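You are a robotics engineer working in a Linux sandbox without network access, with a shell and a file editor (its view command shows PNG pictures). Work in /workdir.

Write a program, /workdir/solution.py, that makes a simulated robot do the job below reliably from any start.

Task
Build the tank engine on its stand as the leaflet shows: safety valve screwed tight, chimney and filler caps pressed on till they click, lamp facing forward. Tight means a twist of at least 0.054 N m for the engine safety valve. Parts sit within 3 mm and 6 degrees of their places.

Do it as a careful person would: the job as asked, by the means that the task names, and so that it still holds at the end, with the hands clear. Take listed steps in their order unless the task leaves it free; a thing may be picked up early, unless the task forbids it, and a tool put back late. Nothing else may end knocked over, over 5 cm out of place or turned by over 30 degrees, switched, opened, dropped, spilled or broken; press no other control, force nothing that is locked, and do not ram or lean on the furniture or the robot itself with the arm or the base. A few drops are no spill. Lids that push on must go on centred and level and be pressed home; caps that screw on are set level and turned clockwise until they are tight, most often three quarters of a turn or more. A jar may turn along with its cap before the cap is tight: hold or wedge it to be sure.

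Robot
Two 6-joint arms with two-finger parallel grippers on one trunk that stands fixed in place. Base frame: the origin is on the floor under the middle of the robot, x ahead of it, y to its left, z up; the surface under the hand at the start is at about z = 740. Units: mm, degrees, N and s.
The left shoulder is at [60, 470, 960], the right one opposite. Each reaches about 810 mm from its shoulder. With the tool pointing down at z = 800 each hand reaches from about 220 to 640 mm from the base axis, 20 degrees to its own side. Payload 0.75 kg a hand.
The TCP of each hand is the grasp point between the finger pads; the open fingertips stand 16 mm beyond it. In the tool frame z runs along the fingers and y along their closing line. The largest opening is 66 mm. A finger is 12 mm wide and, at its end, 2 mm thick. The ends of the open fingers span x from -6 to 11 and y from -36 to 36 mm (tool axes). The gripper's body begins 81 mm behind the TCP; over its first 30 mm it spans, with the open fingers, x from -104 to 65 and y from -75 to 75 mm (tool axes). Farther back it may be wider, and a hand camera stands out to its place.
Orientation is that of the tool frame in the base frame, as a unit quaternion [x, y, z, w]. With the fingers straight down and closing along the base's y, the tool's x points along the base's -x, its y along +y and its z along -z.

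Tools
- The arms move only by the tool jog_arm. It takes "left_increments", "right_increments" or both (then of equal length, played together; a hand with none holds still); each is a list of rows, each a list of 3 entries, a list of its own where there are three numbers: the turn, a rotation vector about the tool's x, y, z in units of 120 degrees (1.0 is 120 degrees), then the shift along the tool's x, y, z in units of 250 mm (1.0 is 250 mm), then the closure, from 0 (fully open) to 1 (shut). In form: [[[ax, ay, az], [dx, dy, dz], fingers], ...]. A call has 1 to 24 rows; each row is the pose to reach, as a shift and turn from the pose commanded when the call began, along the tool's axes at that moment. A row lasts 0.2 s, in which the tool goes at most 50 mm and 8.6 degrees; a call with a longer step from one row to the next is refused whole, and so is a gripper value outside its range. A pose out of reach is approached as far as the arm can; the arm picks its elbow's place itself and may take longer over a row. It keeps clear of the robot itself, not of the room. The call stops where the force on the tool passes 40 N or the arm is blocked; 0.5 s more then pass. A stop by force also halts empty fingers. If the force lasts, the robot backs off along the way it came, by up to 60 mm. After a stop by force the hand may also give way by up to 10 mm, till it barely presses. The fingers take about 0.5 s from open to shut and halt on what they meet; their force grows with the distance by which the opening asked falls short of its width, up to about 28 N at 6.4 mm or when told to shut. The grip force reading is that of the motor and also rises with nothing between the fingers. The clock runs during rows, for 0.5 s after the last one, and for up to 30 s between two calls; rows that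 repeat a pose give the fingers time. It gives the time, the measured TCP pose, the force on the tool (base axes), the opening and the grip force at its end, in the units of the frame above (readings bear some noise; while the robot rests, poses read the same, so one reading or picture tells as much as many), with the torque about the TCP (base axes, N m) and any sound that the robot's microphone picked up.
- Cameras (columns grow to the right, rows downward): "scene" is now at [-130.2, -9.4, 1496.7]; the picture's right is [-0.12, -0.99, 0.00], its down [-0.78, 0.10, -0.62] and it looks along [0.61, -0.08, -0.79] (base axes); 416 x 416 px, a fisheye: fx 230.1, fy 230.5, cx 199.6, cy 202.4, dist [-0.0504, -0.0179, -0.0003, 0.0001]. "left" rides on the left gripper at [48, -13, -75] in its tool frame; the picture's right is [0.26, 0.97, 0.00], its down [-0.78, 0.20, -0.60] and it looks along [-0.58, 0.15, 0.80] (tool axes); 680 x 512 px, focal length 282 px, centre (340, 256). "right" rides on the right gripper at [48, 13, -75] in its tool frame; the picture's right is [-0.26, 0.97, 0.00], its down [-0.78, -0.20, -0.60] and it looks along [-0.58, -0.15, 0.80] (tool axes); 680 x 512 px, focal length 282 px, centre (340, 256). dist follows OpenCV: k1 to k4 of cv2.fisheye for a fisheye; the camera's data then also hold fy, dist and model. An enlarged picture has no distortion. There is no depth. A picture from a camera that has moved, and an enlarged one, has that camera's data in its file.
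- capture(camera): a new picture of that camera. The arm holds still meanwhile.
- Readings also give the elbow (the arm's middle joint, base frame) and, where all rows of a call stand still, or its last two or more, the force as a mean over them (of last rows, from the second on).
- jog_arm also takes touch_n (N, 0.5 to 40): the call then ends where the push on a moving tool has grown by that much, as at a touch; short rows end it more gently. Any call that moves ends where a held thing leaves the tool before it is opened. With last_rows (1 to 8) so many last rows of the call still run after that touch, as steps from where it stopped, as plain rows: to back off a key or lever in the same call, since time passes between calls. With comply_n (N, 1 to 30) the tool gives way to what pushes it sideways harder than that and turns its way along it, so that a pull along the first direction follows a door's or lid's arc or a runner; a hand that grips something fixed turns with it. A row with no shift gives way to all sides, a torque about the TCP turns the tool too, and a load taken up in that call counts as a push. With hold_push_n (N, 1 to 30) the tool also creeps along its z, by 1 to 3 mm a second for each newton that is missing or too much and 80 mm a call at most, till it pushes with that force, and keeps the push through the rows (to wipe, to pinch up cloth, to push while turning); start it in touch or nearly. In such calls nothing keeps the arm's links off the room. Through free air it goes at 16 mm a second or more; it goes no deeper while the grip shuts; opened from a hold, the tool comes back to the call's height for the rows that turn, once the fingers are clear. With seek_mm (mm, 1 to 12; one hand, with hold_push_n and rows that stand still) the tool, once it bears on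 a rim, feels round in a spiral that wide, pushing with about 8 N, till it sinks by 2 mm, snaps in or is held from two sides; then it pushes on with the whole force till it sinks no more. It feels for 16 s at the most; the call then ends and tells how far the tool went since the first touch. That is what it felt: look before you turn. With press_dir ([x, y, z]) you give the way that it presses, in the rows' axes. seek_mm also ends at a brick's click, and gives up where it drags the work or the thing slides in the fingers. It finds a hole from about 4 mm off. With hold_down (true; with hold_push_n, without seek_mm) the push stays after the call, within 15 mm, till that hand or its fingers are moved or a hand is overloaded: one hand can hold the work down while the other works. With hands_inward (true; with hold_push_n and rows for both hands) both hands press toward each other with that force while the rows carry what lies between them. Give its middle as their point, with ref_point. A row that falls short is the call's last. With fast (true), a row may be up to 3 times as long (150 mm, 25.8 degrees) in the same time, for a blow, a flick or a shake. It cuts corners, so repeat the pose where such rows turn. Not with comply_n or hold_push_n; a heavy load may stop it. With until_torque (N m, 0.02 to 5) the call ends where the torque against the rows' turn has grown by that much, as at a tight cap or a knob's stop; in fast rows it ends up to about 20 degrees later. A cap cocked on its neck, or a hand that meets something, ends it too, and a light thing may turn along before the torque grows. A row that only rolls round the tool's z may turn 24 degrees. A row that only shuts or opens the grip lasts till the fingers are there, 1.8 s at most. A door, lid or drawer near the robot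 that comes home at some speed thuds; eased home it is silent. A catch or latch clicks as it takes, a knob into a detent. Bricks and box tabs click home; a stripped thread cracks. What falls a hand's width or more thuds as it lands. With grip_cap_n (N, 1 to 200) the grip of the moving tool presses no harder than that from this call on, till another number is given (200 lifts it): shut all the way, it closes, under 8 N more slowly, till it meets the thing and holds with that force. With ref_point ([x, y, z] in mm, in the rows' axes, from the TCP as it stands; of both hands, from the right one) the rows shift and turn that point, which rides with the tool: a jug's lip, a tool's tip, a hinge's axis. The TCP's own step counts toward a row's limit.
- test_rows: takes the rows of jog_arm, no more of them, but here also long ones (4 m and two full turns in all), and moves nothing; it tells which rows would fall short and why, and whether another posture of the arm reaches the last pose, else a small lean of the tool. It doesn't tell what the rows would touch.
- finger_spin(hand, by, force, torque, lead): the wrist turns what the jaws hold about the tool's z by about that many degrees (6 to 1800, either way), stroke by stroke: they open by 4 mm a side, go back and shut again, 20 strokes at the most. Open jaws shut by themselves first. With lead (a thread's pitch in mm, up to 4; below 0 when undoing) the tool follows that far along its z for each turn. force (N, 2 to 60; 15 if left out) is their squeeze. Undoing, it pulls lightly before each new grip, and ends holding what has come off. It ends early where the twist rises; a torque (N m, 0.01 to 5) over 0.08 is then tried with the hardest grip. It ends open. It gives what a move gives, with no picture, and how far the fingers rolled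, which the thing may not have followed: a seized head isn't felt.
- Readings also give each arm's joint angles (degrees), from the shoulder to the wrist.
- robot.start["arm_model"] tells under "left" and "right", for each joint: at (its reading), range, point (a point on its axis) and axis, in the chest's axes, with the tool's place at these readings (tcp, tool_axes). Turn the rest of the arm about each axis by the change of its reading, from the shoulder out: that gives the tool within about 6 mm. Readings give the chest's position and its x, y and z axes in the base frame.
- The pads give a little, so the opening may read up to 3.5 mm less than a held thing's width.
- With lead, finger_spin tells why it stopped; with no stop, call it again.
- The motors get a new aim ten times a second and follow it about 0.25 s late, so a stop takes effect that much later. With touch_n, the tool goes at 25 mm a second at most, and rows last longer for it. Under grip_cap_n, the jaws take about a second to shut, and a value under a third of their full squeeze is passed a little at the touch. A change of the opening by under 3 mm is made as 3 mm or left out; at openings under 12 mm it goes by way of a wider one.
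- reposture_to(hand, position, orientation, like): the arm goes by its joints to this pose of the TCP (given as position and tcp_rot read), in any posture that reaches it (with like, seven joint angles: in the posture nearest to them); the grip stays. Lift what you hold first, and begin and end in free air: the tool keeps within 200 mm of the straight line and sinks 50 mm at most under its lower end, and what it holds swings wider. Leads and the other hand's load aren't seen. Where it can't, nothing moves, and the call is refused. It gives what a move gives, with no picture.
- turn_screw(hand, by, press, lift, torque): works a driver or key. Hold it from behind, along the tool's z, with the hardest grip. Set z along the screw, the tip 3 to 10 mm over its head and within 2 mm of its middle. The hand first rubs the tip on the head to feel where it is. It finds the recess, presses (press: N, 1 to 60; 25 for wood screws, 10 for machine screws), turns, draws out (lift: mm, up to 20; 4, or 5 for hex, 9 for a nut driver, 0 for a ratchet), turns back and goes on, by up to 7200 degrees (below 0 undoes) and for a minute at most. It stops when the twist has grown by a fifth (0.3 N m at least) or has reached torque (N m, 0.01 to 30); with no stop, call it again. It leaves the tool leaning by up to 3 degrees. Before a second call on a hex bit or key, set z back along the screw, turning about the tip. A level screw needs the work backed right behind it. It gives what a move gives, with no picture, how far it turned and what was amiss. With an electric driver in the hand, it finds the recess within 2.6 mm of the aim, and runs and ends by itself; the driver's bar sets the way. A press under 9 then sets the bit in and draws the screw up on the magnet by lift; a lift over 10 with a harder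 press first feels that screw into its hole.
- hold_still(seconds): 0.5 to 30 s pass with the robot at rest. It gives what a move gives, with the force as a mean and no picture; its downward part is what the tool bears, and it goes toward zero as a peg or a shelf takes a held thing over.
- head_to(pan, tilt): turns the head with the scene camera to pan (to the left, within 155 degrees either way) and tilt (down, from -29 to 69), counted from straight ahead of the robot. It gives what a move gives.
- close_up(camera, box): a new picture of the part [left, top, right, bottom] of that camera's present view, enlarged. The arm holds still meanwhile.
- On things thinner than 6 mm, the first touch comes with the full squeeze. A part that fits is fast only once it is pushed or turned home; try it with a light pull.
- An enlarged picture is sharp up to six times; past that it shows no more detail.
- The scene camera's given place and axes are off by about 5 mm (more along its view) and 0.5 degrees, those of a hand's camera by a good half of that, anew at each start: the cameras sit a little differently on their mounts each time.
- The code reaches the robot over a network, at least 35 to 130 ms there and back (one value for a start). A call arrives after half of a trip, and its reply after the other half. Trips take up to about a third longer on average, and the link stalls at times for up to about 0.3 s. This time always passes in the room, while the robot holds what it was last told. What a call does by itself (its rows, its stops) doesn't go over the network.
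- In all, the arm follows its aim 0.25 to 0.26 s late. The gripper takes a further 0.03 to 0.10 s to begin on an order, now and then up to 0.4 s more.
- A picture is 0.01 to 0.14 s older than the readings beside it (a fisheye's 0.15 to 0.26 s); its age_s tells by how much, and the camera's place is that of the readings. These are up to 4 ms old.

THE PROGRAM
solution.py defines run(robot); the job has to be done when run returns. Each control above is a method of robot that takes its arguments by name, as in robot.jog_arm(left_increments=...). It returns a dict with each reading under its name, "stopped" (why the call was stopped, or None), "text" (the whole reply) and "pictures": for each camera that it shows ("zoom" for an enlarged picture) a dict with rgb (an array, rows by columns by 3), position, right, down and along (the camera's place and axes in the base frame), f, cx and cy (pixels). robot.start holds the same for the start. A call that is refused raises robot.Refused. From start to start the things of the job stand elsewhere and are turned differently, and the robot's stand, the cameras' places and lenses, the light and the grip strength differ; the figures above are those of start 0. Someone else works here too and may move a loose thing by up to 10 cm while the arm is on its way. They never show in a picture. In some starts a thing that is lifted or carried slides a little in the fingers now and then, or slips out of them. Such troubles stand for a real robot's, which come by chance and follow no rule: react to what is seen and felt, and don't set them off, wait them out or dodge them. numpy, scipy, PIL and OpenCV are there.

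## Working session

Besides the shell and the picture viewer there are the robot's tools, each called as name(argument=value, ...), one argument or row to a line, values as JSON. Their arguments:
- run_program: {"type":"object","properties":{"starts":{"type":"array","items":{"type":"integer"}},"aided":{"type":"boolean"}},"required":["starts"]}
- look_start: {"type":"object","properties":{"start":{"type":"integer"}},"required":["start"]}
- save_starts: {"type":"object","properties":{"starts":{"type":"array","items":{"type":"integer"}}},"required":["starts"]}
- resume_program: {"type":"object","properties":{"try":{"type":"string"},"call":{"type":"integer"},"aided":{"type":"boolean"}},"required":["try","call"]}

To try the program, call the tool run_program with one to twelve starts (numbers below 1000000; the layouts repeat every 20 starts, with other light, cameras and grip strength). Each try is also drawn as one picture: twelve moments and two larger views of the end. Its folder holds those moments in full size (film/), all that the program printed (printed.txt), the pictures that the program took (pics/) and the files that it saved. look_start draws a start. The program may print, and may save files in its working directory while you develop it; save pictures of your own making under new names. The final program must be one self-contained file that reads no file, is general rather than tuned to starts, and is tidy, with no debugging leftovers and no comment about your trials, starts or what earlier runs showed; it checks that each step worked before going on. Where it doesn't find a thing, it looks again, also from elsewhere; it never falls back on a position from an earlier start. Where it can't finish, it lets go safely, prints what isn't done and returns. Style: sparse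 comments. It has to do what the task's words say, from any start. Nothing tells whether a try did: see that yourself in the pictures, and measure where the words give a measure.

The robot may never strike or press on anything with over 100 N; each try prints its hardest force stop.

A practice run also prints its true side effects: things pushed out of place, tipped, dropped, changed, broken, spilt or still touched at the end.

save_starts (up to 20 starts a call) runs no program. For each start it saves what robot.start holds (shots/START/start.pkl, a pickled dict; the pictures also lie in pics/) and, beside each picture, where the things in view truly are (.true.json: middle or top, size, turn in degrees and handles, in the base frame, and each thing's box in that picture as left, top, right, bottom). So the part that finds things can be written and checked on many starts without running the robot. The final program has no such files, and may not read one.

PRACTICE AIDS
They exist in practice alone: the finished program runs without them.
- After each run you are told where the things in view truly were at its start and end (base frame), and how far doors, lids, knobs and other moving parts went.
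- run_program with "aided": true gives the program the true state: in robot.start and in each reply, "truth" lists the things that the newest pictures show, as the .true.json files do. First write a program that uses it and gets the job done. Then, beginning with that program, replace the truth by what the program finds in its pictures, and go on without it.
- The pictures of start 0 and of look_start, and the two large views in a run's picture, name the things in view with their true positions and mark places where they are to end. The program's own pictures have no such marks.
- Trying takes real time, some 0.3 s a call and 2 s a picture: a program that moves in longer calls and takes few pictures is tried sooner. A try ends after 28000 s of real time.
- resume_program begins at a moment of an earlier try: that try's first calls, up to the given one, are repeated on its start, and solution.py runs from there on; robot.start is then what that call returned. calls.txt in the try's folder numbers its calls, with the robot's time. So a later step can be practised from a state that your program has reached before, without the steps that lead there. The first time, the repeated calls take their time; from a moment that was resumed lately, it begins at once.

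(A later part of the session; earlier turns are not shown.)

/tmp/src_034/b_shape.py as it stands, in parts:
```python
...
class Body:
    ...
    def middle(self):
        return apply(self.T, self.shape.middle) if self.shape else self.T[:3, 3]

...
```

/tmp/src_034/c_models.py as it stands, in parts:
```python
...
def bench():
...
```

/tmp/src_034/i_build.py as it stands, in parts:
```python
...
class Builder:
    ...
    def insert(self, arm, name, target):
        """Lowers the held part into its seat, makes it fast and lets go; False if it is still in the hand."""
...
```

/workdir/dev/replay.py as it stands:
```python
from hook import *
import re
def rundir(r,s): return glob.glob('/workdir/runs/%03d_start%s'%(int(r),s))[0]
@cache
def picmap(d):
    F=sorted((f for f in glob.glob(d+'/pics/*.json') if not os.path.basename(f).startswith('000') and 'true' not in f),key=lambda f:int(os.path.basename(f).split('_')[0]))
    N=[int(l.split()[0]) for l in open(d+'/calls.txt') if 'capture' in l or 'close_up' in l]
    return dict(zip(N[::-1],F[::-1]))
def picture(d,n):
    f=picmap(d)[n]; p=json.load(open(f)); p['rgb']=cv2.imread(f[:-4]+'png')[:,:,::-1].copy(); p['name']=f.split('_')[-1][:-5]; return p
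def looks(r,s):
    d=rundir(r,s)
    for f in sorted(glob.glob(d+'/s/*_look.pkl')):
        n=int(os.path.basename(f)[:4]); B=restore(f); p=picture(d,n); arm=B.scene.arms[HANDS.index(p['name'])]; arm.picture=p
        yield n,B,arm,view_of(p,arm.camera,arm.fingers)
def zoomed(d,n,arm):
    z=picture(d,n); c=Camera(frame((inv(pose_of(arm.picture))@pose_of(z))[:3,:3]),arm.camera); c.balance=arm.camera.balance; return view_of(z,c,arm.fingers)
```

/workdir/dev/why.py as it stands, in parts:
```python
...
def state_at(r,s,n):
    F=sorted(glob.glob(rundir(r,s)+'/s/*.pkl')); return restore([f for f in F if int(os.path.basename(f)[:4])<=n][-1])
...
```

```bash
cd /workdir; awk '$1>=270 && $1<=420' runs/034_start49/trace.txt | cut -c1-220 | grep -v "follow" | head -120
```

```text
272 441s    look right [-2.3, 0.1, 0.5, 0.0, 0.4, -0.1]
273 441s SEATED rear wheelset m 0.71 [0.5, 0.5, 0.4] [0.1, -0.0, 0.4] hd -90 views 2 truth-me [8.7, 7.2, -1.1] t36 y91.0 cpu 119 wall 788
273 441s FITTED rear wheelset
273 441s  plan chassis right cost 6.25 final tilts 35 35 w 30.00 0.0s
276 451s    look right [-0.0, -0.7, -2.8, -0.1, 0.3, -0.1]
276 451s   exam chassis True m 0.76 sh 0.63 [-1.1, -0.6, -3.1, 0.1, -0.2, -0.5] up 1.00 riv [] truth-me [4.8, 5.9, 2.1] t0 y-94.0
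278 454s    settle [[0.2, 0.5, -1.1]] calls 2
279 456s     creep [-0.2, -0.1, -0.4] [-0.0, -0.1, 0.2] F 8
280 457s     grip 0.00 w 29.90 f 26.50 [0.4, 0.0, -0.1]
282 458s   load chassis True m 0.74 sh 0.45 [0.6, -0.2, -0.6, -0.3, 0.3, 0.0] w 29.90 truth-me [5.2, 5.7, 2.0] t0 y-94.0
282 458s  plan chassis right cost 5.44 final tilts 35 35 w 29.90 0.0s
284 461s   load chassis True m 0.82 sh 0.45 [0.1, 0.0, 0.1, 0.0, 0.1, -0.0] w 29.90 truth-me [5.3, 6.9, 0.1] t0 y-91.0
290 470s    settle [[-0.1, -0.4, -1.5], [-0.0, -0.4, -1.4]] calls 6
293 473s     creep [1.4, 0.8, 27.3] [1.0, -0.4, -0.2] F 9
298 482s    STIR True [3.6, -0.2, 23.6] calls 5
300 484s     creep [5.4, 3.6, 25.9] [0.7, -1.0, 0.2] F 10
302 488s    STIR True [3.9, 0.1, 18.6] calls 2
307 492s     creep [4.9, 0.5, 0.6] [0.8, -0.6, -0.1] F 2
308 494s     grip 45.90 w 45.90 f 0.10 [0.1, -0.0, 0.0]
313 504s    look left [-0.8, -0.1, 0.0, 0.2, -0.2, 0.1]
313 504s NOT SEATED chassis m 0.83 [0.8, -3.0, -0.2] [-0.1, 0.1, -0.1] hd 89 views 2 truth-me [5.1, 6.5, -0.5] t0 y-90.0 cpu 120 wall 900
313 504s  plan chassis right cost 9.95 final tilts 45 45 w 30.00 0.0s
316 511s   exam chassis True m 0.83 sh 0.69 [0.1, -0.1, -0.1, 0.3, -0.0, -0.0] up 1.00 riv [] truth-me [5.0, 6.7, -0.4] t0 y-90.0
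320 517s    settle [[-0.1, -0.3, -0.2]] calls 4
322 519s     creep [-0.3, 1.3, -0.3] [0.0, -0.1, 0.1] F 8
323 520s     grip 0.00 w 29.90 f 26.30 [0.2, 0.1, 0.0]
327 537s    RELIEVE [28.7, 46.7, 78.0, 59.4, 46.7, 77.7] [28.9, 27.0, 44.7, 80.7, 114.9, 102.5] 0.64 -2.23
328 537s    look right NOT LOCATED
328 537s   load chassis False m 0.76 sh 0.48 [-2.7, -1.1, 0.7, 2.7, -5.9, 3.1] w 29.60 truth-me [6.2, 5.8, 1.1] t23 y-41.0
328 537s  plan chassis right cost 4.22 final tilts 73 51 w 29.60 0.0s
330 541s   load chassis True m 0.82 sh 0.48 [-0.1, -0.1, -0.1, 0.0, 0.2, 0.1] w 29.60 truth-me [4.9, 6.5, -0.1] t0 y-90.0
338 554s    settle [[0.7, 0.7, -0.7], [0.6, 0.6, -0.7]] calls 8
341 557s     creep [0.7, 0.9, 27.3] [0.8, -0.4, -0.1] F 9
349 574s    STIR False [-2.9, -4.9, 28.3] calls 8
350 576s    ! jog_arm ['stopped in row 5 (right hand): the held thing left the tool; the commanded pose is now the measured one']
350 576s >>> chassis: the right arm stopped: stopped in row 5 (right hand): the held thing left the tool; the commanded pose is now the measured one
354 581s    look right NOT LOCATED
354 581s found ['chassis'] missing []
354 581s   exam chassis True m 0.63 sh 0.83 [1.7, -2.9, -11.1, 2.5, -10.6, -179.2] up 0.99 riv [] truth-me [6.7, 7.6, -2.1] t37 y-90.0
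354 581s  plan chassis right cost 6.51 final tilts 40 45 w 30.00 0.0s
356 585s   exam chassis True m 0.45 sh 0.71 [-2.3, 1.9, 0.9, 1.5, 1.7, -1.7] up 1.00 riv [] truth-me [9.0, 5.7, -3.0] t37 y-90.0
358 589s    settle [[-0.7, 0.1, 0.9]] calls 2
360 591s     creep [-0.9, 0.7, -0.2] [-0.0, -0.1, 0.5] F 4
361 592s     grip 0.00 w 0.00 f 16.40 [1.7, -0.0, -0.2]
362 593s     grip 41.00 w 40.50 f 0.00 [-0.2, -0.2, -0.3]
363 595s >>> chassis: the fingers missed the chassis
363 595s  plan chassis right cost 10.08 final tilts 37 40 w 30.00 0.2s
366 601s    look right NOT LOCATED
366 601s   exam chassis True m 0.47 sh 0.54 [4.0, -2.8, 0.9, -0.5, -3.7, 1.4] up 0.99 riv [] truth-me [5.0, 8.4, -4.0] t37 y-90.0
366 601s  plan chassis right cost 9.66 final tilts 22 25 w 30.00 0.0s
369 608s   exam chassis True m 0.65 sh 0.51 [1.0, 10.5, -3.1, -11.6, -16.4, -178.3] up 0.97 riv [2] truth-me [4.1, -2.1, -0.9] t37 y-90.0
372 617s   exam chassis False m 0.35 sh 0.96 [0.0, 0.0, 0.0, 0.0, 0.0, 0.0] up 0.97 riv [2] truth-me [4.1, -2.1, -0.9] t37 y-90.0
372 617s found ['chassis'] missing []
372 617s   exam chassis True m 0.59 sh 0.83 [0.3, 2.1, 4.3, -115.4, 19.2, 132.9] up 0.75 riv [1, 24] truth-me [2.2, -43.7, -18.2] t37 y-90.0
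375 628s    look right [-0.7, -0.9, 0.3, 0.0, 0.1, -0.1]
375 628s   exam chassis True m 0.59 sh 0.99 [-6.5, -61.2, -18.4, -60.3, 9.8, 166.5] up 1.00 riv [] truth-me [8.8, 17.5, 0.2] t37 y-90.0
375 628s  plan chassis right cost 9.93 final tilts 39 40 w 30.00 0.0s
377 632s    look right [-0.6, -0.2, -0.9, -0.1, -0.0, 0.1]
377 632s   exam chassis False m 0.34 sh 0.56 [0.0, 0.0, 0.0, 0.0, 0.0, 0.0] up 1.00 riv [] truth-me [8.8, 17.5, 0.2] t37 y-90.0
377 632s >>> chassis: the chassis isn't where it was
379 634s    look right NOT LOCATED
379 634s found [] missing ['chassis']
381 637s    look right NOT LOCATED
381 637s found ['chassis'] missing []
381 637s   exam chassis True m 0.60 sh 0.80 [1.4, 0.8, -1.9, 1.9, -1.3, 0.8] up 0.99 riv [2] truth-me [10.1, -3.2, 4.8] t37 y-90.0
383 642s   exam chassis True m 0.77 sh 0.72 [5.9, -12.3, 8.4, 70.6, -4.8, -165.3] up 0.79 riv [] truth-me [4.2, 9.1, -3.5] t37 y-90.0
383 642s  plan chassis right cost 6.88 final tilts 56 45 w 30.00 0.0s
385 647s    look right NOT LOCATED
385 647s   exam chassis True m 0.78 sh 0.71 [0.6, 2.3, -2.5, 0.7, 0.7, 0.1] up 0.79 riv [] truth-me [3.6, 6.8, -1.1] t37 y-90.0
393 659s    settle [[0.7, -1.4, 0.0]] calls 8
394 660s     creep [-0.5, -0.6, -0.0] [-0.3, 0.1, 0.1] F 9
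395 661s     grip 0.00 w 29.90 f 25.70 [0.3, 0.1, 0.1]
397 663s    look right NOT LOCATED
397 663s   load chassis True m 0.77 sh 0.47 [-0.1, -0.0, 0.0, 0.5, -0.5, 0.5] w 29.90 truth-me [4.6, 6.8, -1.7] t36 y-90.0
397 663s  plan chassis right cost 4.60 final tilts 56 45 w 29.90 0.0s
399 666s   load chassis True m 0.81 sh 0.47 [0.2, -0.2, 0.2, -0.3, 0.4, -0.2] w 29.90 truth-me [4.9, 6.7, -1.4] t0 y-91.0
407 679s    settle [[0.5, 0.7, 0.3], [0.7, 0.8, 0.1]] calls 8
410 682s     creep [0.4, 1.6, 27.8] [0.9, -0.1, -0.3] F 11
418 699s    STIR False [-2.8, 2.3, 27.4] calls 8
419 701s >>> chassis: the chassis didn't go down
419 701s  plan chassis right cost 4.70 final tilts 45 45 w 29.60 0.0s
```

```bash
cd /workdir; grep -E "chassis" runs/034_start*/trace.txt | grep -E "SEATED|didn't" | cut -c1-200; for s in 41 43 44 45 47 50 52 53 54 56 57; do echo == $s; awk '/plan chassis.*final/{f=1} f&&/settle|creep|STIR/{print} /FITTED chassis/{exit}' runs/034_start$s/trace.txt | tail -n +3 | cut -c1-150; done; grep -n -A22 "def chassis\|def wheelset\|def fixtures\|def bench" src/c_models.py | head -120
```

```text
runs/034_start41/trace.txt:211 351s SEATED chassis m 0.82 [-0.8, 0.2, -0.3] [0.0, -0.0, 0.1] hd 90 views 2 truth-me [-1.8, -5.1, 1.1] t0 y-90.0 cpu 82 wall 642
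runs/034_start43/trace.txt:215 323s SEATED chassis m 0.85 [-1.2, 1.7, -0.0] [-0.2, 0.1, -0.2] hd 90 views 2 truth-me [-2.4, 3.0, 0.2] t0 y-90.0 cpu 46 wall 564
runs/034_start44/trace.txt:189 256s SEATED chassis m 0.82 [-0.6, 0.7, -0.3] [0.1, -0.1, -0.1] hd 90 views 2 truth-me [-2.4, 1.2, 1.0] t0 y-90.0 cpu 53 wall 514
runs/034_start45/trace.txt:174 266s SEATED chassis m 0.81 [0.4, 1.0, -0.2] [-0.1, 0.1, 0.3] hd 90 views 2 truth-me [-4.3, -6.1, -0.4] t0 y-90.0 cpu 64 wall 508
runs/034_start47/trace.txt:227 366s SEATED chassis m 0.82 [-0.1, 0.7, -0.5] [-0.1, 0.0, 0.1] hd 90 views 2 truth-me [-0.2, 5.9, 0.5] t0 y-90.0 cpu 50 wall 665
runs/034_start49/trace.txt:313 504s NOT SEATED chassis m 0.83 [0.8, -3.0, -0.2] [-0.1, 0.1, -0.1] hd 89 views 2 truth-me [5.1, 6.5, -0.5] t0 y-90.0 cpu 120 wall 900
runs/034_start49/trace.txt:419 701s >>> chassis: the chassis didn't go down
runs/034_start49/trace.txt:579 984s >>> chassis: the chassis didn't go down
runs/034_start50/trace.txt:219 340s SEATED chassis m 0.84 [-0.5, 0.7, -0.0] [0.2, 0.2, -0.0] hd 90 views 2 truth-me [-4.3, -5.5, 0.7] t0 y-90.0 cpu 71 wall 647
runs/034_start52/trace.txt:190 289s SEATED chassis m 0.83 [-1.2, -1.6, -0.3] [-0.1, 0.0, -0.3] hd 90 views 1 truth-me [-4.8, -2.3, 0.7] t0 y-90.0 cpu 47 wall 569
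runs/034_start53/trace.txt:243 411s SEATED chassis m 0.84 [0.4, 1.0, -0.3] [-0.1, -0.1, -0.1] hd 90 views 2 truth-me [7.2, 3.5, -0.0] t0 y-90.0 cpu 103 wall 718
runs/034_start54/trace.txt:277 476s SEATED chassis m 0.74 [0.2, 1.2, -0.4] [-0.1, 0.1, 0.0] hd 90 views 2 truth-me [-2.4, -1.2, 0.3] t0 y-90.0 cpu 117 wall 865
runs/034_start56/trace.txt:184 247s SEATED chassis m 0.85 [0.1, 0.7, -0.4] [0.1, 0.0, -0.0] hd 90 views 2 truth-me [4.9, -2.1, 0.0] t0 y-90.0 cpu 30 wall 435
runs/034_start57/trace.txt:239 377s SEATED chassis m 0.87 [0.2, 0.7, -0.5] [-0.1, 0.1, -0.5] hd 90 views 2 truth-me [4.2, -0.2, -0.9] t0 y-90.0 cpu 99 wall 736
== 41
194 328s    settle [[0.5, -0.2, 0.3], [0.4, -0.3, 0.2]] calls 8
205 339s     creep [1.1, 1.7, 0.6] [1.0, -1.0, 0.3] F 9
== 43
202 305s    settle [[-1.3, -0.8, -1.9], [-1.3, -0.8, -1.9]] calls 8
209 312s     creep [-1.1, -1.6, -0.4] [0.1, 0.2, -0.2] F 9
== 44
177 244s    settle [[-0.5, -0.4, 0.3], [-0.3, -0.2, 0.2]] calls 4
183 250s     creep [-0.2, -0.7, 0.7] [-0.1, 0.1, -0.1] F 3
== 45
161 248s    settle [[-0.2, 0.2, 0.4], [-0.2, 0.2, 0.7]] calls 2
168 255s     creep [-0.4, 0.6, -0.7] [0.1, -0.0, 0.2] F 2
== 47
213 345s    settle [[1.8, 1.3, 2.5], [1.6, 1.2, 2.5]] calls 8
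215 348s     creep [-1.1, 0.7, 28.5] [0.3, 0.3, 0.1] F 15
217 352s    STIR True [0.3, -4.6, 12.0] calls 2
220 355s     creep [0.3, -2.1, -0.1] [0.5, -0.4, -0.1] F 7
== 50
207 322s    settle [[0.0, 0.7, -0.3], [-0.0, 0.7, -0.4]] calls 8
213 328s     creep [-0.0, -0.7, 0.3] [-0.4, 0.1, -0.2] F 8
== 52
177 273s    settle [[0.6, 0.1, 0.4], [0.6, 0.0, 0.7]] calls 4
180 276s     creep [1.0, -2.8, 25.8] [-0.5, -0.3, 0.2] F 6
182 280s    STIR True [1.9, -0.9, 15.6] calls 2
187 285s     creep [3.5, -2.0, 0.5] [-0.6, -1.2, -0.4] F 4
== 53
229 393s    settle [[-0.6, 0.2, 0.6], [-0.3, 0.4, 0.7]] calls 4
236 400s     creep [-0.2, 0.5, -0.0] [0.1, -0.2, -0.0] F 2
== 54
261 457s    settle [[-1.0, 1.1, -1.1], [-0.8, 1.2, -1.1]] calls 8
264 460s     creep [2.1, 1.8, 27.1] [0.8, -0.9, -0.1] F 8
267 466s    STIR True [1.3, 0.7, 17.5] calls 3
271 470s     creep [-1.0, -0.3, -0.9] [-0.2, 0.2, -0.0] F 3
== 56
170 229s    settle [[-0.3, 0.3, -0.2], [-0.7, 0.1, 0.0]] calls 6
177 236s     creep [0.1, 0.8, 0.7] [0.2, 0.0, 0.1] F 2
== 57
225 359s    settle [[-0.1, 0.6, -0.6], [-0.1, 0.6, -1.2]] calls 4
232 366s     creep [0.2, 0.2, 0.2] [-0.1, -0.4, -0.5] F 4
16:def bench():
17-    pieces = [(box(-380.0, 380.0, -110.0, 200.0, -9.0, 0), BOARD), (box(-140.0, 140.0, -42.0, 42.0, 0, 8.0), SLATE),
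18-              (lathe([(10.0, 0), (10.0, 8.8)], (90.0, -80.0, 0)), WOOD)]
19-    for s in SIDES:
20-        pieces += [(box(-112.0, 112.0, s * 23.0, s * 28.7, 8.0, 16.0), STEEL),
21-                   (box(s * 112.0, s * 124.0, -15.0, 15.0, 8.0, 33.8) + [2, 0, 0], WOOD)]
22-        for x, way in ((45.0, 1), (45.0, -1), (-45.0, 1), (-45.0, -1)):
23-            wedge = [(x + way * 6.8, 16.0), (x + way * 21.0, 16.0), (x + way * 21.0, 24.0), (x + way * 17.8, 24.0)]
24-            pieces.append((prism(wedge, s * 22.8, s * 28.9), YELLOW))
25-    for x in (230.0, 315.0):
26-        for y in (119.0, 171.0):
27-            pieces.append((box(x - 21.0, x + 21.0, y - 3.0, y + 3.0, 0, 3.0), WOOD))
28-            for s in SIDES:
29-                wedge = [(x + s * 6.8, 3.0), (x + s * 21.0, 3.0), (x + s * 21.0, 11.1), (x + s * 17.8, 11.1)]
30-                pieces.append((prism(wedge, y - 3.0, y + 3.0), WOOD))
31-    return pieces
32-
33-
34-def table():
35-    return [(box(-625, 625, -560, 240, -39, -9), WOOD)]
36-
37-
38-def leaflet():
--
42:def wheelset():
43-    pieces = [(lathe([(3.5, -20.0), (3.5, 20.0)], axis="y", sides=12), STEEL)]
44-    for s in SIDES:
45-        pieces += [(lathe([(21.0, s * 20.0), (21.0, s * 21.3)], axis="y", sides=36), STEEL),
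46-                   (lathe([(19.0, s * 21.3), (19.0, s * 28.4)], axis="y", sides=36), STEEL),
47-                   (lathe([(15.9, s * 28.4), (15.9, s * 28.4 + s / 5)], axis="y"), SPOKES)]
48-    return pieces
49-
50-
51:def chassis():
52-    pieces = [(box(36.0, 120.0, -46.0, 46.0, -2.8, 0), BLACK), (box(-120.0, -26.0, -46.0, 46.0, -2.8, 0), BLACK)]
53-    for s in SIDES:
54-        y = s * 16.0, s * 19.0
55-        pieces += [(box(-26.0, 36.0, s * 16.0, s * 46.0, -2.8, 0), BLACK),
56-                   (box(s * 116.0, s * 120.0, -45.0, 45.0, -27.0, -2.8), RED),
57-                   (lathe([(3.9, s * 120.0), (3.9, s * 127.0)], (0, 0, -15.0), "x", 12), BLACK),
58-                   (lathe([(9.0, s * 127.0), (9.0, s * 128.5)], (0, 0, -15.0), "x", 20), STEEL),
59-                   (box(-51, 47, *y, -22.5, -2.8), BLACK), (box(-43, 39, *y, -35, -22.5), BLACK),
60-                   (lathe([(8.5, 72.2), (8.5, 99.7)], (0, s * 32.0, -17.0), "x", 16), GREEN)]
61-        pieces += [(prism([(slot, -2.8), (e * 116.0, -2.8), (e * 116.0, -24), (e * 71, -35.0), (slot, -35.0)], *y), BLACK)
62-                   for e, slot in ((1, 47), (-1, -51))]
63-    return pieces + [(lathe([(2.5, 0), (2.5, 5.3), (1.4, 7.1)], (x, y, 0), sides=12), STEEL) for x, y in FOOTPLATE_PINS]
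64-
65-
66-def toolbox():
67-    return [(box(-15.0, 15.0, -7.5, 7.5, 0, 15.6), RED), (box(-15.5, 15.5, -8.0, 8.0, 15.6, 17.6), BLACK)] + holes(3.2, (8, 0), (-8, 0))
68-
69-
70-def tank():
71-    badge = lathe([(1, -10.7), (1, 10.7)], axis="y", sides=20) * [9.7, 1, 6.0] + [0, 0, 14.8]
72-    return [(box(-52.5, 52.5, -10.5, 10.5, 0, 29.0), GREEN), (badge, RED),
73-            (lathe([(3.85, 29.0), (3.85, 34.4), (3.1, 36.0)], (40.0, 0, 0), sides=16), BRASS)] + holes(3.2, (32.5, 0), (-32.5, 0))
```

```bash
cd /workdir; cat src/c_models.py | sed -n 1,200p
```

```text
from b_shape import *


# ---------------------------------------------------------------- the kit: x forward, y left, z up from a part's foot

WOOD, BOARD, SLATE, PAPER, YELLOW, GREEN, BLACK, RED, BLUE, BRASS, COPPER, STEEL, WHITE, CREAM, SPOKES, COAL, DIM = range(17)
SIDES = (1, -1)
FOOTPLATE_PINS = [(111.0, 0), (88.0, 0), (70.0, 0), (47.0, 0), (-42.0, 0), (91.0, 36.0), (75.0, 36.0), (-77.5, 0)] + [
    (x, s * y) for s in SIDES for x, y in ((33.0, 34.5), (-32.0, 34.5), (-77.5, 35.0), (-110.5, 18.0))]


def holes(radius, *places):
    return [(lathe([(radius, -0.1), (radius, 0)], (x, y, 0), sides=16), DIM) for x, y in places]


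def bench():
    pieces = [(box(-380.0, 380.0, -110.0, 200.0, -9.0, 0), BOARD), (box(-140.0, 140.0, -42.0, 42.0, 0, 8.0), SLATE),
              (lathe([(10.0, 0), (10.0, 8.8)], (90.0, -80.0, 0)), WOOD)]
    for s in SIDES:
        pieces += [(box(-112.0, 112.0, s * 23.0, s * 28.7, 8.0, 16.0), STEEL),
                   (box(s * 112.0, s * 124.0, -15.0, 15.0, 8.0, 33.8) + [2, 0, 0], WOOD)]
        for x, way in ((45.0, 1), (45.0, -1), (-45.0, 1), (-45.0, -1)):
            wedge = [(x + way * 6.8, 16.0), (x + way * 21.0, 16.0), (x + way * 21.0, 24.0), (x + way * 17.8, 24.0)]
            pieces.append((prism(wedge, s * 22.8, s * 28.9), YELLOW))
    for x in (230.0, 315.0):
        for y in (119.0, 171.0):
            pieces.append((box(x - 21.0, x + 21.0, y - 3.0, y + 3.0, 0, 3.0), WOOD))
            for s in SIDES:
                wedge = [(x + s * 6.8, 3.0), (x + s * 21.0, 3.0), (x + s * 21.0, 11.1), (x + s * 17.8, 11.1)]
                pieces.append((prism(wedge, y - 3.0, y + 3.0), WOOD))
    return pieces


def table():
    return [(box(-625, 625, -560, 240, -39, -9), WOOD)]


def leaflet():
    return [(prism([(0, 0), (150, 274), (210, 0)], -210.5, 210.5), PAPER)]


def wheelset():
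    pieces = [(lathe([(3.5, -20.0), (3.5, 20.0)], axis="y", sides=12), STEEL)]
    for s in SIDES:
        pieces += [(lathe([(21.0, s * 20.0), (21.0, s * 21.3)], axis="y", sides=36), STEEL),
                   (lathe([(19.0, s * 21.3), (19.0, s * 28.4)], axis="y", sides=36), STEEL),
                   (lathe([(15.9, s * 28.4), (15.9, s * 28.4 + s / 5)], axis="y"), SPOKES)]
    return pieces


def chassis():
    pieces = [(box(36.0, 120.0, -46.0, 46.0, -2.8, 0), BLACK), (box(-120.0, -26.0, -46.0, 46.0, -2.8, 0), BLACK)]
    for s in SIDES:
        y = s * 16.0, s * 19.0
        pieces += [(box(-26.0, 36.0, s * 16.0, s * 46.0, -2.8, 0), BLACK),
                   (box(s * 116.0, s * 120.0, -45.0, 45.0, -27.0, -2.8), RED),
                   (lathe([(3.9, s * 120.0), (3.9, s * 127.0)], (0, 0, -15.0), "x", 12), BLACK),
                   (lathe([(9.0, s * 127.0), (9.0, s * 128.5)], (0, 0, -15.0), "x", 20), STEEL),
                   (box(-51, 47, *y, -22.5, -2.8), BLACK), (box(-43, 39, *y, -35, -22.5), BLACK),
                   (lathe([(8.5, 72.2), (8.5, 99.7)], (0, s * 32.0, -17.0), "x", 16), GREEN)]
        pieces += [(prism([(slot, -2.8), (e * 116.0, -2.8), (e * 116.0, -24), (e * 71, -35.0), (slot, -35.0)], *y), BLACK)
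                   for e, slot in ((1, 47), (-1, -51))]
    return pieces + [(lathe([(2.5, 0), (2.5, 5.3), (1.4, 7.1)], (x, y, 0), sides=12), STEEL) for x, y in FOOTPLATE_PINS]


def toolbox():
    return [(box(-15.0, 15.0, -7.5, 7.5, 0, 15.6), RED), (box(-15.5, 15.5, -8.0, 8.0, 15.6, 17.6), BLACK)] + holes(3.2, (8, 0), (-8, 0))


def tank():
    badge = lathe([(1, -10.7), (1, 10.7)], axis="y", sides=20) * [9.7, 1, 6.0] + [0, 0, 14.8]
    return [(box(-52.5, 52.5, -10.5, 10.5, 0, 29.0), GREEN), (badge, RED),
            (lathe([(3.85, 29.0), (3.85, 34.4), (3.1, 36.0)], (40.0, 0, 0), sides=16), BRASS)] + holes(3.2, (32.5, 0), (-32.5, 0))


def lamp():
    return [(lathe([(7.0, 0), (7.0, 19.0)], sides=20), WHITE), (lathe([(7.0, 19.0), (4.0, 22.0)], sides=20), WHITE),
            (lathe([(4.0, 22.0), (4.0, 25.0)], sides=16), WHITE),
            (lathe([(5.0, 4.8), (5.0, 8.0)], (0, 0, 13.0), "x", 20), BRASS),
            (lathe([(3.7, 8.0), (2.2, 8.8), (0, 9.2)], (0, 0, 13.0), "x", 12), BRASS)] + holes(3.2, (0, 0))


def smokebox():
    return [(box(-17.5, 17.5, -18.0, 18.0, 0, 8.0), BLACK), (box(-17.5, 17.5, -16.0, 16.0, 8.0, 20), BLACK),
            (lathe([(24.0, -18.0), (24.0, 18.0)], (0, 0, 36.0), "x", 36), BLACK),
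            (lathe([(19.7, 18.0), (19.7, 19.8), (8, 22.2)], (0, 0, 36.0), "x"), BLACK),
            (box(21, 23.2, -1.0, 1.0, 36.0, 45.0), STEEL),
            (lathe([(12.0, 55), (12.0, 61.0)], sides=24), BLACK),
            (lathe([(4.8, 61.0), (4.8, 69.2), (3.8, 71.0)], sides=16), COPPER)]


def boiler():
    pieces = [(lathe([(21.0, -57.0), (21.0, 57.0)], (0, 0, 36.0), "x", 36), GREEN),
              (box(36.0, 52.0, -15.0, 15.0, 0, 22), BLACK), (box(-56.9, -33.0, -15.0, 15.0, 0, 22), BLACK),
              (lathe([(11.0, 52), (11.0, 58.0)], (37.0, 0, 0), sides=24), GREEN),
              (lathe([(4.0, 58.0), (4.0, 65.2), (2.9, 67.0)], (37.0, 0, 0), sides=16), COPPER),
              (lathe([(13.0, 51), (13.0, 58.0)], (3.0, 0, 0), sides=24), GREEN),
              (lathe([(6.5, 58.0), (6.5, 65.2), (5.4, 67.0)], (3.0, 0, 0), sides=16), COPPER),
              (lathe([(8.0, 55), (8.0, 65.5)], (-33.0, 0, 0), sides=20), COPPER)]
    return pieces + [(lathe([(21.3, x - 1.6), (21.3, x + 1.6)], (0, 0, 36.0), "x", 36), BRASS)
                     for x in (-54.5, -16.5, 19.5, 54.5)]


def valve():
    return [(lathe([(2.9, -6.8), (3.5, -6.0), (3.5, 0)], sides=16), BRASS),
            (lathe([(8.66, 0), (8.66, 5.0)], sides=6), BRASS),
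            (lathe([(6.5, 5.0), (8.0, 7.0), (8.0, 21.0), (6.7, 22.2)], sides=24), BRASS),
            (lathe([(5.5, 22.2), (5.5, 23.8)], sides=16), STEEL)]


def sand_dome():
    return [(lathe([(10.95, 0), (10.95, 0.8), (10.4, 3.0)]), GREEN),
            (lathe([(10.4, 3.0), (10.4, 13.0), (9.65, 15.6), (7.4, 18.1), (4.0, 19.7)]), GREEN),
            (lathe([(4.0, 19.7), (4.0, 21.7), (0, 22.6)], sides=16), BRASS)] + holes(4.7, (0, 0))


def steam_dome():
    return [(lathe([(13.4, 0), (13.4, 0.5), (12.45, 3.0)]), BRASS),
            (lathe([(12.45, 3.0), (12.45, 17.0), (11.85, 21.0), (9.2, 24.2), (4.7, 26.3), (0, 27.0)]), BRASS)] + holes(7.2, (0, 0))


def bunker():
    return [(box(-9.25, 9.25, -30.0, 30.0, 0, 36.0), GREEN), (box(-8, 8, -29, 29, 36.0, 39.5), COAL)] + holes(3.2, (0, 18), (0, -18))


def gas_tank():
    return [(lathe([(12.0, 0), (12.75, 0.8), (12.75, 38.0), (8.5, 43.0)]), BLUE),
            (lathe([(2.8, 43.0), (2.8, 48.9)], sides=12), BLUE)] + holes(3.2, (0, 0))


def cab():
    pieces = []
    for s in SIDES:
        y = s * 41.5, s * 44.0
        pieces += [(box(s * 20.0, s * 22.5, -44.0, 44.0, 0, 84.0), GREEN), (box(-20.0, 20.0, *y, 0, 41.8), GREEN),
                   (box(-20.0, 20.0, *y, 76.0, 84.0), GREEN), (box(-20.0, 20.0, s * 28.0, s * 41.5, 0, 5.2), BLACK),
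                   (box(-14.5, 14.5, s * 41.5, s * 45.0, 41.8, 42.8), BRASS),
                   (box(s * 19.9, s * 20.0, -41.5, 41.5, 0, 80), DIM), (box(-20.0, 20.0, s * 41.4, s * 41.5, 0, 41.8), DIM)]
        for e in SIDES:
            pieces += [(box(e * 14.5, e * 20.0, *y, 41.8, 76.0), GREEN),
                       (lathe([(10.1, s * 19.6), (10.1, s * 22.9)], (0, e * 27.0, 66.0), "x", 20), BRASS)]
    return pieces


def roof():
    arch = [(y, 6.2 + 1.3 + 7.2 * (1 - (y / 48.0) ** 2)) for y in np.linspace(-48.0, 48.0, 11)]
    return [(prism(arch + [(-48.0, 6.2), (48.0, 6.2)], -26.5, 26.5, "x"), CREAM),
            (box(-8.9, 8.9, -8.9, 8.9, 14, 24.8), BLACK), (box(-18, 18, -40, 40, 0, 6.2), BLACK)]


def cap():
    return [(lathe([(7.5, 0), (7.5, 10.4), (6.5, 12.2)], sides=24), BRASS),
            (lathe([(6.5, 12.2), (6.5, 12.2 + 1 / 8)], sides=24), BRASS)] + holes(4.6, (0, 0))


def chimney():
    return [(lathe([(12.0, 0), (12.0, 0.7), (7.75, 6.6)]), BLACK), (lathe([(7.75, 6.6), (7.75, 37.8)], sides=24), BLACK),
            (lathe([(7.75, 37.8), (10.8, 42.6), (10.8, 45.5)]), COPPER), (lathe([(8.95, 45.5), (8.95, 48.0)]), COPPER)]


def finger():
    """The finger on the tool's +y side, shut."""
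    blade = np.vstack([box(-2.2, 7.8, 0.05, 1.45, 17.0, 17.0), box(-23.8, 20.1, 6.0, 29.5, -45.5, -45.5)])
    base = [(-23.8, -45.5), (20.1, -45.5), (19.0, -57.5), (19.0, -80), (-6.1, -80), (-25.1, -53.5)]
    return [(blade, BLACK), (lathe([(8.8, 6.7), (8.8, 25.3)], (18.5, 0, -49.8), "y", 24), BLACK),
            (prism(base, 6.3, 25.3), BLACK)]


def palm():
    return [(box(-27, 37, -77.5, 77.5, -108, -77), BLACK), (box(35, 72, -30, 30, -100, -63.5), BLACK),
            (prism([(-25, -108), (-25, -135), (-68, -147), (-108, -128), (-98, -102)], -28, 28), BLACK),
            (box(-34, 34, -34, 34, -235, -108), BLACK)]


def shroud():
    """More than all that a hand may hide."""
    return [(np.vstack([box(-20, 25, -50, 50, 30, 30), box(-45, 85, -95, 95, -150, -60)]), BLACK),
            (box(-130, 50, -50, 50, -250, -80), BLACK)]


def platform():
    """What the robot keeps its hands away from, in its base frame."""
    return [(box(-100, 205, -700, 700, 700, 858), BLACK)]


MODELS = {"wheelset": wheelset, "chassis": chassis, "toolbox": toolbox, "tank": tank, "lamp": lamp,
          "smokebox": smokebox, "boiler": boiler, "valve": valve, "sand dome": sand_dome, "steam dome": steam_dome,
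          "bunker": bunker, "gas tank": gas_tank, "cab": cab, "roof": roof, "cap": cap, "chimney": chimney,
          "bench": bench, "table": table, "leaflet": leaflet, "finger": finger, "palm": palm,
          "shroud": shroud, "platform": platform}
SHAPES = {kind: Shape(model(), 0 if kind == "finger" else 0.15) for kind, model in MODELS.items()}
SHAPES["board"], SHAPES["fixtures"] = Shape(bench()[:1]), Shape(bench()[1:])
SHAPES["other finger"] = Shape([(corners * [1, -1, 1], paint) for corners, paint in finger()])

# Large and telling parts come first: what they explain can't be taken for a small one.
KIT = {"chassis": 1, "cab": 1, "boiler": 1, "tank": 2, "roof": 1, "smokebox": 1, "bunker": 1, "gas tank": 1, "wheelset": 2,
       "chimney": 1, "steam dome": 1, "toolbox": 1, "sand dome": 1, "valve": 1, "lamp": 1, "cap": 2}
WEIGHTS = {"chassis": 0.64, "boiler": 0.45, "smokebox": 0.3, "wheelset": 0.14, "cab": 0.15, "tank": 0.1, "bunker": 0.1, "gas tank": 0.08}
ROUND = ("gas tank", "chimney", "steam dome", "sand dome", "valve", "cap")
TWO_WAY = ("toolbox", "bunker", "cab", "roof")
```

```bash
cd /workdir; awk '$1>=88 && $1<=104' runs/034_start49/trace.txt | cut -c1-200; awk '$1>=156 && $1<=200' runs/034_start49/trace.txt | cut -c1-200|head -40; cat /tmp/map.py; cat dev/why.py; cat /tmp/txt.py; cat dev/show.py; python3 /tmp/map.py 34:49:93
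```

```text
88 109s     creep [-0.2, -2.0, 0.5] [-0.3, 0.1, -0.1] F 9
89 111s     grip 28.60 w 28.60 f 0.00 [-0.5, 0.2, -0.0]
90 113s     follow None [-0.2, 1.1, 0.2] q3 69 F 6
90 113s  plan cap right cost 18.90 stage [ 393. -273.  750.] tilts 40 40 w 15.00 12.8s
92 140s     follow None [-1.8, 0.2, -3.3] q3 41 F 9
93 140s    look right [-0.3, 0.9, -0.3, -0.0, -0.0, 0.0]
94 140s   exam cap True m 0.83 sh 1.00 [0.4, -0.4, 0.3, 0.2, -0.5, -0.2] up 1.00 riv [] truth-me [4.2, 6.4, -0.9] t0 y79.0
95 141s     follow None [-1.2, -0.2, -0.8] q3 42 F 2
96 143s     follow None [-1.2, 1.5, 1.3] q3 42 F 17
97 144s     follow None [0.9, -2.8, -1.2] q3 42 F 19
98 146s     follow None [-1.0, -2.4, 0.7] q3 42 F 15
99 147s     follow None [-2.2, -3.4, -9.8] q3 41 F 4
100 148s     follow None [0.7, 1.3, 0.6] q3 40 F 18
100 148s    settle [[-0.8, -1.2, -0.7]] calls 6
102 150s     creep [5.9, 1.3, 8.0] [0.6, -1.4, -0.3] F 15
103 152s     follow None [0.6, -0.1, -4.1] q3 41 F 16
103 152s >>> left filler cap: the fingers didn't get round the cap
103 152s  plan cap right cost 20.13 stage [ 393. -273.  750.] tilts 40 40 w 15.00 12.1s
104 168s     follow None [0.6, 0.6, -1.3] q3 40 F 17
156 266s    ! jog_arm ['stopped in row 2 (right hand): the force on the tool passed its limit at 40 N (the readings are from after the stop); the commanded pose is now the measured one']
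156 266s >>> right filler cap: the right arm stopped: stopped in row 2 (right hand): the force on the tool passed its limit at 40 N (the readings are from after the stop); the commanded pose is now th
158 268s  plan cap right cost 36.33 stage [ 298. -104.  741.] tilts 40 40 w 15.00 8.7s
160 285s     follow None [1.8, 1.2, 2.8] q3 40 F 8
161 285s    look right [-0.8, 0.1, -0.7, -0.1, 0.0, 0.1]
162 285s   exam cap True m 0.87 sh 0.96 [0.3, 0.9, -2.2, 0.1, -0.3, -0.2] up 1.00 riv [] truth-me [4.5, 6.5, -0.7] t0 y79.0
163 287s     follow None [0.7, -0.6, -0.5] q3 40 F 16
164 288s     follow None [-0.4, 0.7, 0.3] q3 39 F 13
164 288s    settle [[0.4, -0.7, -0.4]] calls 2
165 289s     creep [0.2, -0.7, -0.2] [0.1, 0.3, 0.1] F 16
166 291s     grip 0.00 w 13.90 f 26.00 [1.0, 1.0, 1.0]
167 292s     follow cap [-1.0, -0.9, -3.0] q3 40 F 15
169 292s   load cap True m 0.81 sh 0.99 [0.1, -0.1, 0.3, -0.5, -0.2, 0.6] w 13.90 truth-me [4.0, 6.4, 0.3] t1 y78.0
169 292s  plan cap right cost 21.63 stage [ 298. -104.  741.] tilts 40 40 w 13.90 6.3s
170 304s     follow cap [2.2, 2.4, -2.4] q3 56 F 3
171 304s    look right [-0.7, -0.3, -0.6, -0.1, -0.2, 0.1]
172 304s   load cap True m 0.53 sh 0.99 [0.1, 0.0, 0.0, 0.0, -0.1, 0.0] w 13.90 truth-me [4.7, 4.3, 0.1] t1 y-29.0
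173 306s     follow cap [1.5, 1.4, 1.4] q3 56 F 5
175 308s     creep [1.7, 1.7, -0.0] [0.9, -0.3, 0.1] F 2
176 309s     grip 25.90 w 25.80 f 0.00 [-0.8, -0.4, -1.5]
177 311s     follow None [0.2, 1.0, 0.6] q3 43 F 17
177 311s  plan wheelset left cost 1.85 final tilts 15 33 w 7.00 0.1s
177 311s  plan wheelset left cost 1.58 final tilts 5 33 w 7.00 0.1s
178 321s     follow None [3.6, 0.0, -0.7] q3 109 F 8
179 323s     follow None [0.4, -5.4, -1.6] q3 99 F 8
181 323s   exam wheelset True m 0.74 sh 0.81 [2.9, 1.8, -0.4, -0.1, 0.6, 0.6] up -0.72 riv [] truth-me [1.6, 5.6, -1.1] t16 y38.0
182 325s     follow None [1.8, -4.9, 0.4] q3 99 F 7
183 327s     follow None [2.1, -3.5, 2.0] q3 99 F 7
184 328s     follow None [-0.3, -1.0, -2.2] q3 99 F 6
185 330s     follow None [-1.4, 0.3, -1.8] q3 100 F 3
186 331s     follow None [0.6, -0.7, -1.2] q3 99 F 5
187 332s     follow None [0.7, -0.4, -1.1] q3 99 F 3
187 332s    settle [[-0.7, 0.3, 1.2]] calls 6
188 333s     creep [0.2, -0.2, 0.1] [0.0, 0.1, -0.1] F 4
189 335s     grip 0.00 w 6.10 f 26.30 [-0.1, 0.2, -0.3]
190 336s     follow wheelset [-0.1, -0.5, -1.2] q3 99 F 7
192 336s   load wheelset True m 0.77 sh 0.58 [-1.0, 0.1, -0.7, 0.6, 1.7, 0.6] w 6.10 truth-me [2.1, 5.3, -1.2] t15 y38.0
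192 336s  plan wheelset left cost 1.40 final tilts 6 40 w 6.10 0.1s
193 341s     follow wheelset [-4.1, -2.7, -5.0] q3 54 F 10
194 341s    look left [-2.1, -1.6, 0.7, 0.0, 0.3, -0.3]
import sys; sys.path.insert(0,'/workdir/dev')
from why import *
def topmap(B,marks=(),sc=1.1):
    S=B.scene; im=np.full((640,1300,3),255,np.uint8)
    px=lambda P:np.int32(np.c_[650-P[:,1]*sc,(800-P[:,0])*sc])
    for b in [S.floors[1],S.floors[2],S.leaflet]+S.built+S.loose:
        C=apply(b.T,b.shape.corners)
        for piece in np.split(C,b.shape.first_corner[1:]):
            cv2.polylines(im,[cv2.convexHull(px(piece))],True,(0,0,200) if b in S.loose else (90,90,90),1)
        if b in S.loose: cv2.putText(im,b.kind,tuple(px(b.middle[None])[0].tolist()),0,.4,(200,0,0),1)
    cv2.polylines(im,[cv2.convexHull(px(apply(S.table.T,S.table.shape.corners)))],True,(0,150,0),1)
    for h in HANDS:
        for r in(500,600): cv2.circle(im,tuple(px(SHOULDER[h][None])[0].tolist()),int(r*sc),(200,200,200),1)
    for m in marks: cv2.circle(im,tuple(px(np.array(m)[None])[0].tolist()),3,(255,0,255),-1)
    return im
if __name__=='__main__':
    save(np.vstack([topmap(state_at(*a.split(':')[:2],int(a.split(':')[2]))) for a in sys.argv[1:]]))
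import sys; sys.path.insert(0,'/workdir/dev')
from replay import *
def state_at(r,s,n):
    F=sorted(glob.glob(rundir(r,s)+'/s/*.pkl')); return restore([f for f in F if int(os.path.basename(f)[:4])<=n][-1])
def why(B,kind,name=None):
    S=B.scene
    for part in [p for p in S.loose if p.kind==kind]:
        P=B.planner(part,name); print(kind,'at',part.middle.round(),'z axis',part.T[:3,2].round(2),'x axis',part.T[:3,0].round(2),'bench',S.bench.T[:3,3].round(),'near',[(o.kind,round(norm(o.middle-part.middle))) for o in S.loose if o is not part and norm(o.middle-part.middle)<130])
        for tag,obs in (('all',P.obstacles),('no loose',[b for b in P.obstacles if b not in S.loose]),('floors',S.floors)):
            c,poses,sp=P.picks(obs); k,g=np.unravel_index(c.argmin(),c.shape); T=poses[k,g]@P.grasps.tool[g]
            print(' picks',tag,np.isfinite(c).sum(1),'min %.1f'%c.min(),'z',T[:3,2].round(2),'q',S.arms[k].joints(T).round(),'w',P.grasps.width[g])
        c,_=P.drops(P.seat,P.obstacles+P.ghosts); print(' drops',np.isfinite(c).sum(1),c.min(1).round(1)); leg=P.first_leg(); print(' leg',leg and (leg.cost,leg.final,leg.target[:3,3].round(),leg.target[:3,2].round(1)))
if __name__=='__main__':
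    for a in sys.argv[1:]:
        r,s,n,kind=a.split(':'); print('==',a); why(state_at(r,s,int(n)),kind)
import sys,pickle,re,numpy as np
run,st,a,b=sys.argv[1],sys.argv[2],int(sys.argv[3]),int(sys.argv[4]); hand=sys.argv[5]
L=pickle.load(open(f'/workdir/runs/{run}_start{st}/log.pkl','rb'))
for n,t in L[0]:
    if a<=n<=b:
        g=lambda k:re.search(hand+'_'+k+r': (.*)',t)
        print(n,*[g(k).group(1) for k in('position','force','ft_torque','joint angles','width') if g(k)],[l for l in t.split('\n') if l.startswith(('heard','stop'))])
import sys,glob,cv2,numpy as np
run=glob.glob('/workdir/runs/%03d_start%s'%(int(sys.argv[1]),sys.argv[2]))[0]; ims=[]
for a in sys.argv[3:]:
    for f in sorted(glob.glob(run+'/o/%s*.jpg'%(a.zfill(4) if a.isdigit() else '*'+a))):
        im=cv2.imread(f); s=min(680/im.shape[1],512/im.shape[0]) if im.shape[1]<1500 else 1; im=cv2.resize(im,None,fx=s,fy=s,interpolation=cv2.INTER_AREA); cv2.putText(im,f.split('/')[-1][:-4],(4,16),0,.55,(0,255,255),2); ims.append(im)
h=max(i.shape[0] for i in ims); w=max(i.shape[1] for i in ims); ims=[np.pad(i,((0,h-i.shape[0]),(0,w-i.shape[1]),(0,0))) for i in ims]; c=1 if w>1500 else min(len(ims),2 if len(ims)==4 else 3)
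while len(ims)%c: ims.append(ims[0]*0)
cv2.imwrite('/workdir/v/a.png',np.vstack([np.hstack(ims[i:i+c]) for i in range(0,len(ims),c)]))
```

View /workdir/v/a.png

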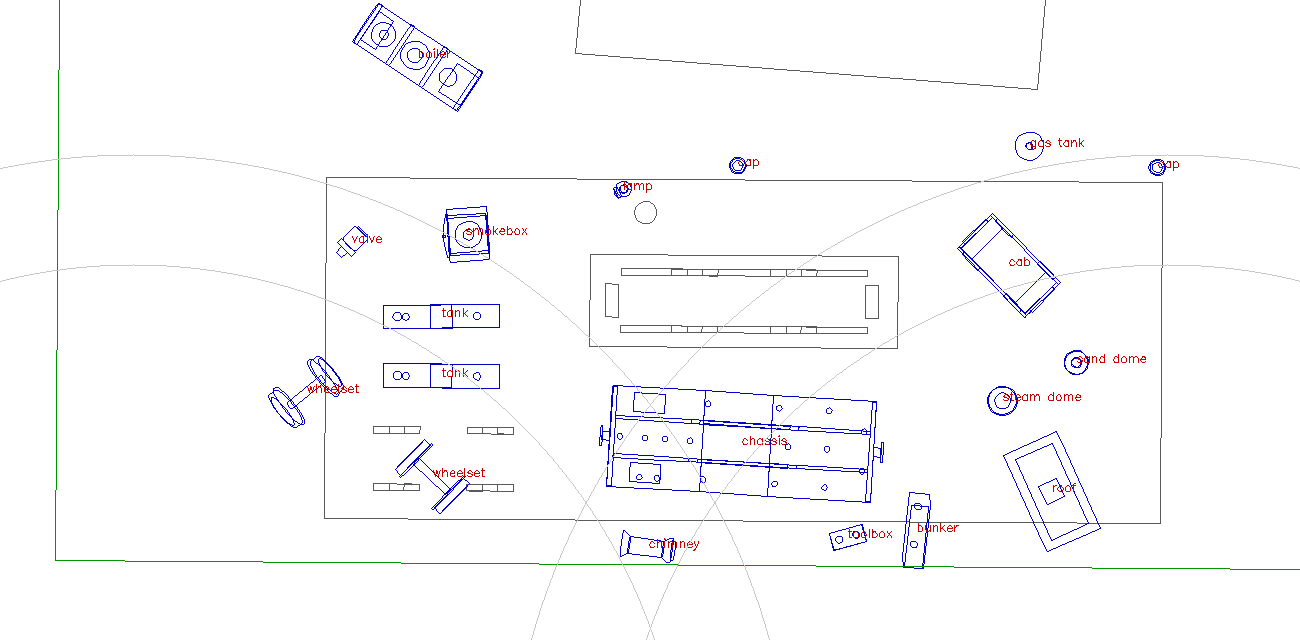

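```bash
cd /workdir; for s in 44 45; do echo == $s; grep -E "chimney" runs/034_start$s/trace.txt | cut -c1-190 | head -24; done; python3 - <<'E'
import sys; sys.path.insert(0,'/workdir/dev')
from why import *
for s,ns in (('44',(60,)),('45',(60,))):
    for n in ns:
        B=state_at('34',s,n); print(s,B.scene.bench.T[:3,3].round(),[(p.kind,p.middle.round().tolist(),p.T[:3,2].round(1).tolist()) for p in B.scene.loose if p.kind=='chimney'])
E
```

```text
== 44
16 8s found ['chassis', 'cab', 'boiler', 'tank', 'tank', 'roof', 'smokebox', 'bunker', 'gas tank', 'chimney', 'steam dome', 'toolbox', 'sand dome', 'valve', 'cap', 'cap'] missing ['wheelset'
48 73s   exam chimney True m 0.79 sh 1.00 [7.2, -2.1, -6.9, 0.3, 0.3, 0.8] up 0.06 riv [] 
925 1601s  plan chimney right cost 9.90 final tilts 35 65 w 15.50 0.8s
929 1611s   exam chimney True m 0.79 sh 1.00 [0.7, 0.5, -0.9, 0.3, -0.3, 0.2] up 0.05 riv [] truth-me [-1.9, 1.3, -0.0] t87 y-59.0
937 1622s     follow chimney [-2.4, 0.2, -4.2] q3 41 F 16
939 1622s   load chimney True m 0.74 sh 0.95 [0.3, 0.1, -0.1, 1.2, 0.9, -0.4] w 16.60 truth-me [-1.9, 1.2, 0.4] t87 y-59.0
939 1622s  plan chimney right cost 2.38 final tilts 36 64 w 16.60 0.3s
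940 1624s >>> chimney: the right arm stopped: stopped in row 4 (right hand): the held thing left the tool; the commanded pose is now the measured one
944 1630s found ['chimney'] missing []
945 1630s   exam chimney True m 0.79 sh 1.00 [0.1, 0.0, 0.6, -1.9, 0.2, -0.6] up 0.06 riv [] truth-me [-1.9, 0.7, -0.9] t87 y-180.0
945 1630s  plan chimney none 0.9s
945 1630s >>> chimney: there is no way to bring the chimney to its place
949 1640s   exam chimney True m 0.78 sh 1.00 [-0.5, 1.3, -0.2, 0.4, -0.3, 0.0] up 0.05 riv [] truth-me [-1.4, -0.6, -0.8] t87 y-180.0
949 1640s  plan chimney none 0.9s
949 1640s >>> chimney: there is no way to bring the chimney to its place
953 1650s   exam chimney True m 0.78 sh 1.00 [-0.1, -2.0, 0.6, -0.7, -0.1, -0.3] up 0.06 riv [] truth-me [-1.3, 1.3, -1.4] t87 y-180.0
953 1650s  plan chimney none 0.9s
953 1650s >>> chimney: there is no way to bring the chimney to its place
957 1661s   exam chimney True m 0.80 sh 1.00 [0.8, 0.4, -1.3, 2.9, -0.4, 1.2] up 0.01 riv [] truth-me [-2.1, 1.0, -0.2] t87 y-180.0
957 1661s  plan chimney none 0.9s
957 1661s >>> chimney: there is no way to bring the chimney to its place
961 1673s   exam chimney True m 0.79 sh 1.00 [-0.6, 0.4, 0.4, -2.2, -0.3, -1.1] up 0.05 riv [] truth-me [-1.5, 0.6, -0.5] t87 y-180.0
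961 1673s  plan chimney none 1.0s
961 1673s >>> chimney: there is no way to bring the chimney to its place
== 45
16 9s found ['chassis', 'cab', 'boiler', 'tank', 'tank', 'roof', 'smokebox', 'bunker', 'gas tank', 'wheelset', 'wheelset', 'chimney', 'steam dome', 'toolbox', 'sand dome', 'valve', 'lamp', '
60 72s   exam chimney True m 0.81 sh 1.00 [1.1, 0.8, -0.5, 0.1, 1.0, -0.6] up -0.19 riv [] truth-me [-3.8, -7.0, -2.8] t99 y-42.0
820 1387s  plan chimney right cost 11.43 stage [317. -24. 761.] tilts 41 9 w 15.50 4.7s
826 1403s   exam chimney False m 0.01 sh 0.49 [0.0, 0.0, 0.0, 0.0, 0.0, 0.0] up -0.19 riv [] truth-me [-13.8, 55.0, -6.8] t87 y178.0
826 1403s >>> chimney: the chimney isn't where it was
828 1406s found ['chimney'] missing []
829 1406s   exam chimney True m 0.66 sh 1.00 [1.8, 2.1, -2.0, 0.8, 0.3, 0.7] up 0.01 riv [] truth-me [-0.2, -0.2, -7.9] t87 y178.0
829 1406s  plan chimney none 1.1s
829 1406s >>> chimney: there is no way to bring the chimney to its place
834 1418s   exam chimney True m 0.71 sh 1.00 [2.1, 10.0, -1.2, 4.9, -0.7, 2.1] up 0.09 riv [] truth-me [-2.3, -10.2, -6.7] t87 y178.0
834 1418s  plan chimney none 1.3s
834 1418s >>> chimney: there is no way to bring the chimney to its place
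839 1431s   exam chimney True m 0.70 sh 1.00 [1.3, -7.2, -2.0, -4.0, 0.3, -1.0] up 0.02 riv [] truth-me [-3.5, -3.0, -4.6] t87 y178.0
839 1431s  plan chimney none 1.0s
839 1431s >>> chimney: there is no way to bring the chimney to its place
843 1443s   exam chimney True m 0.76 sh 1.00 [-0.7, 5.6, -0.3, 2.9, -0.4, 1.1] up 0.08 riv [] truth-me [-2.9, -8.6, -4.3] t87 y178.0
843 1443s  plan chimney none 1.1s
843 1443s >>> chimney: there is no way to bring the chimney to its place
848 1453s   exam chimney True m 0.65 sh 1.00 [-2.3, -7.9, 3.3, -4.1, 0.6, -2.1] up 0.00 riv [] truth-me [-0.5, -0.7, -7.6] t87 y178.0
848 1453s  plan chimney none 1.2s
848 1453s >>> chimney: there is no way to bring the chimney to its place
853 1465s   exam chimney True m 0.72 sh 1.00 [1.0, 9.6, -0.6, 5.7, -0.2, 2.7] up 0.10 riv [] truth-me [-1.5, -10.3, -7.0] t87 y178.0
853 1465s  plan chimney none 1.2s
853 1465s >>> chimney: there is no way to bring the chimney to its place
44 [ 482. -131.  748.] [('chimney', [619.0, -122.0, 751.0], [-0.9, -0.5, 0.1])]
45 [484.  76. 750.] [('chimney', [613.0, -44.0, 757.0], [0.8, -0.6, -0.2])]
```

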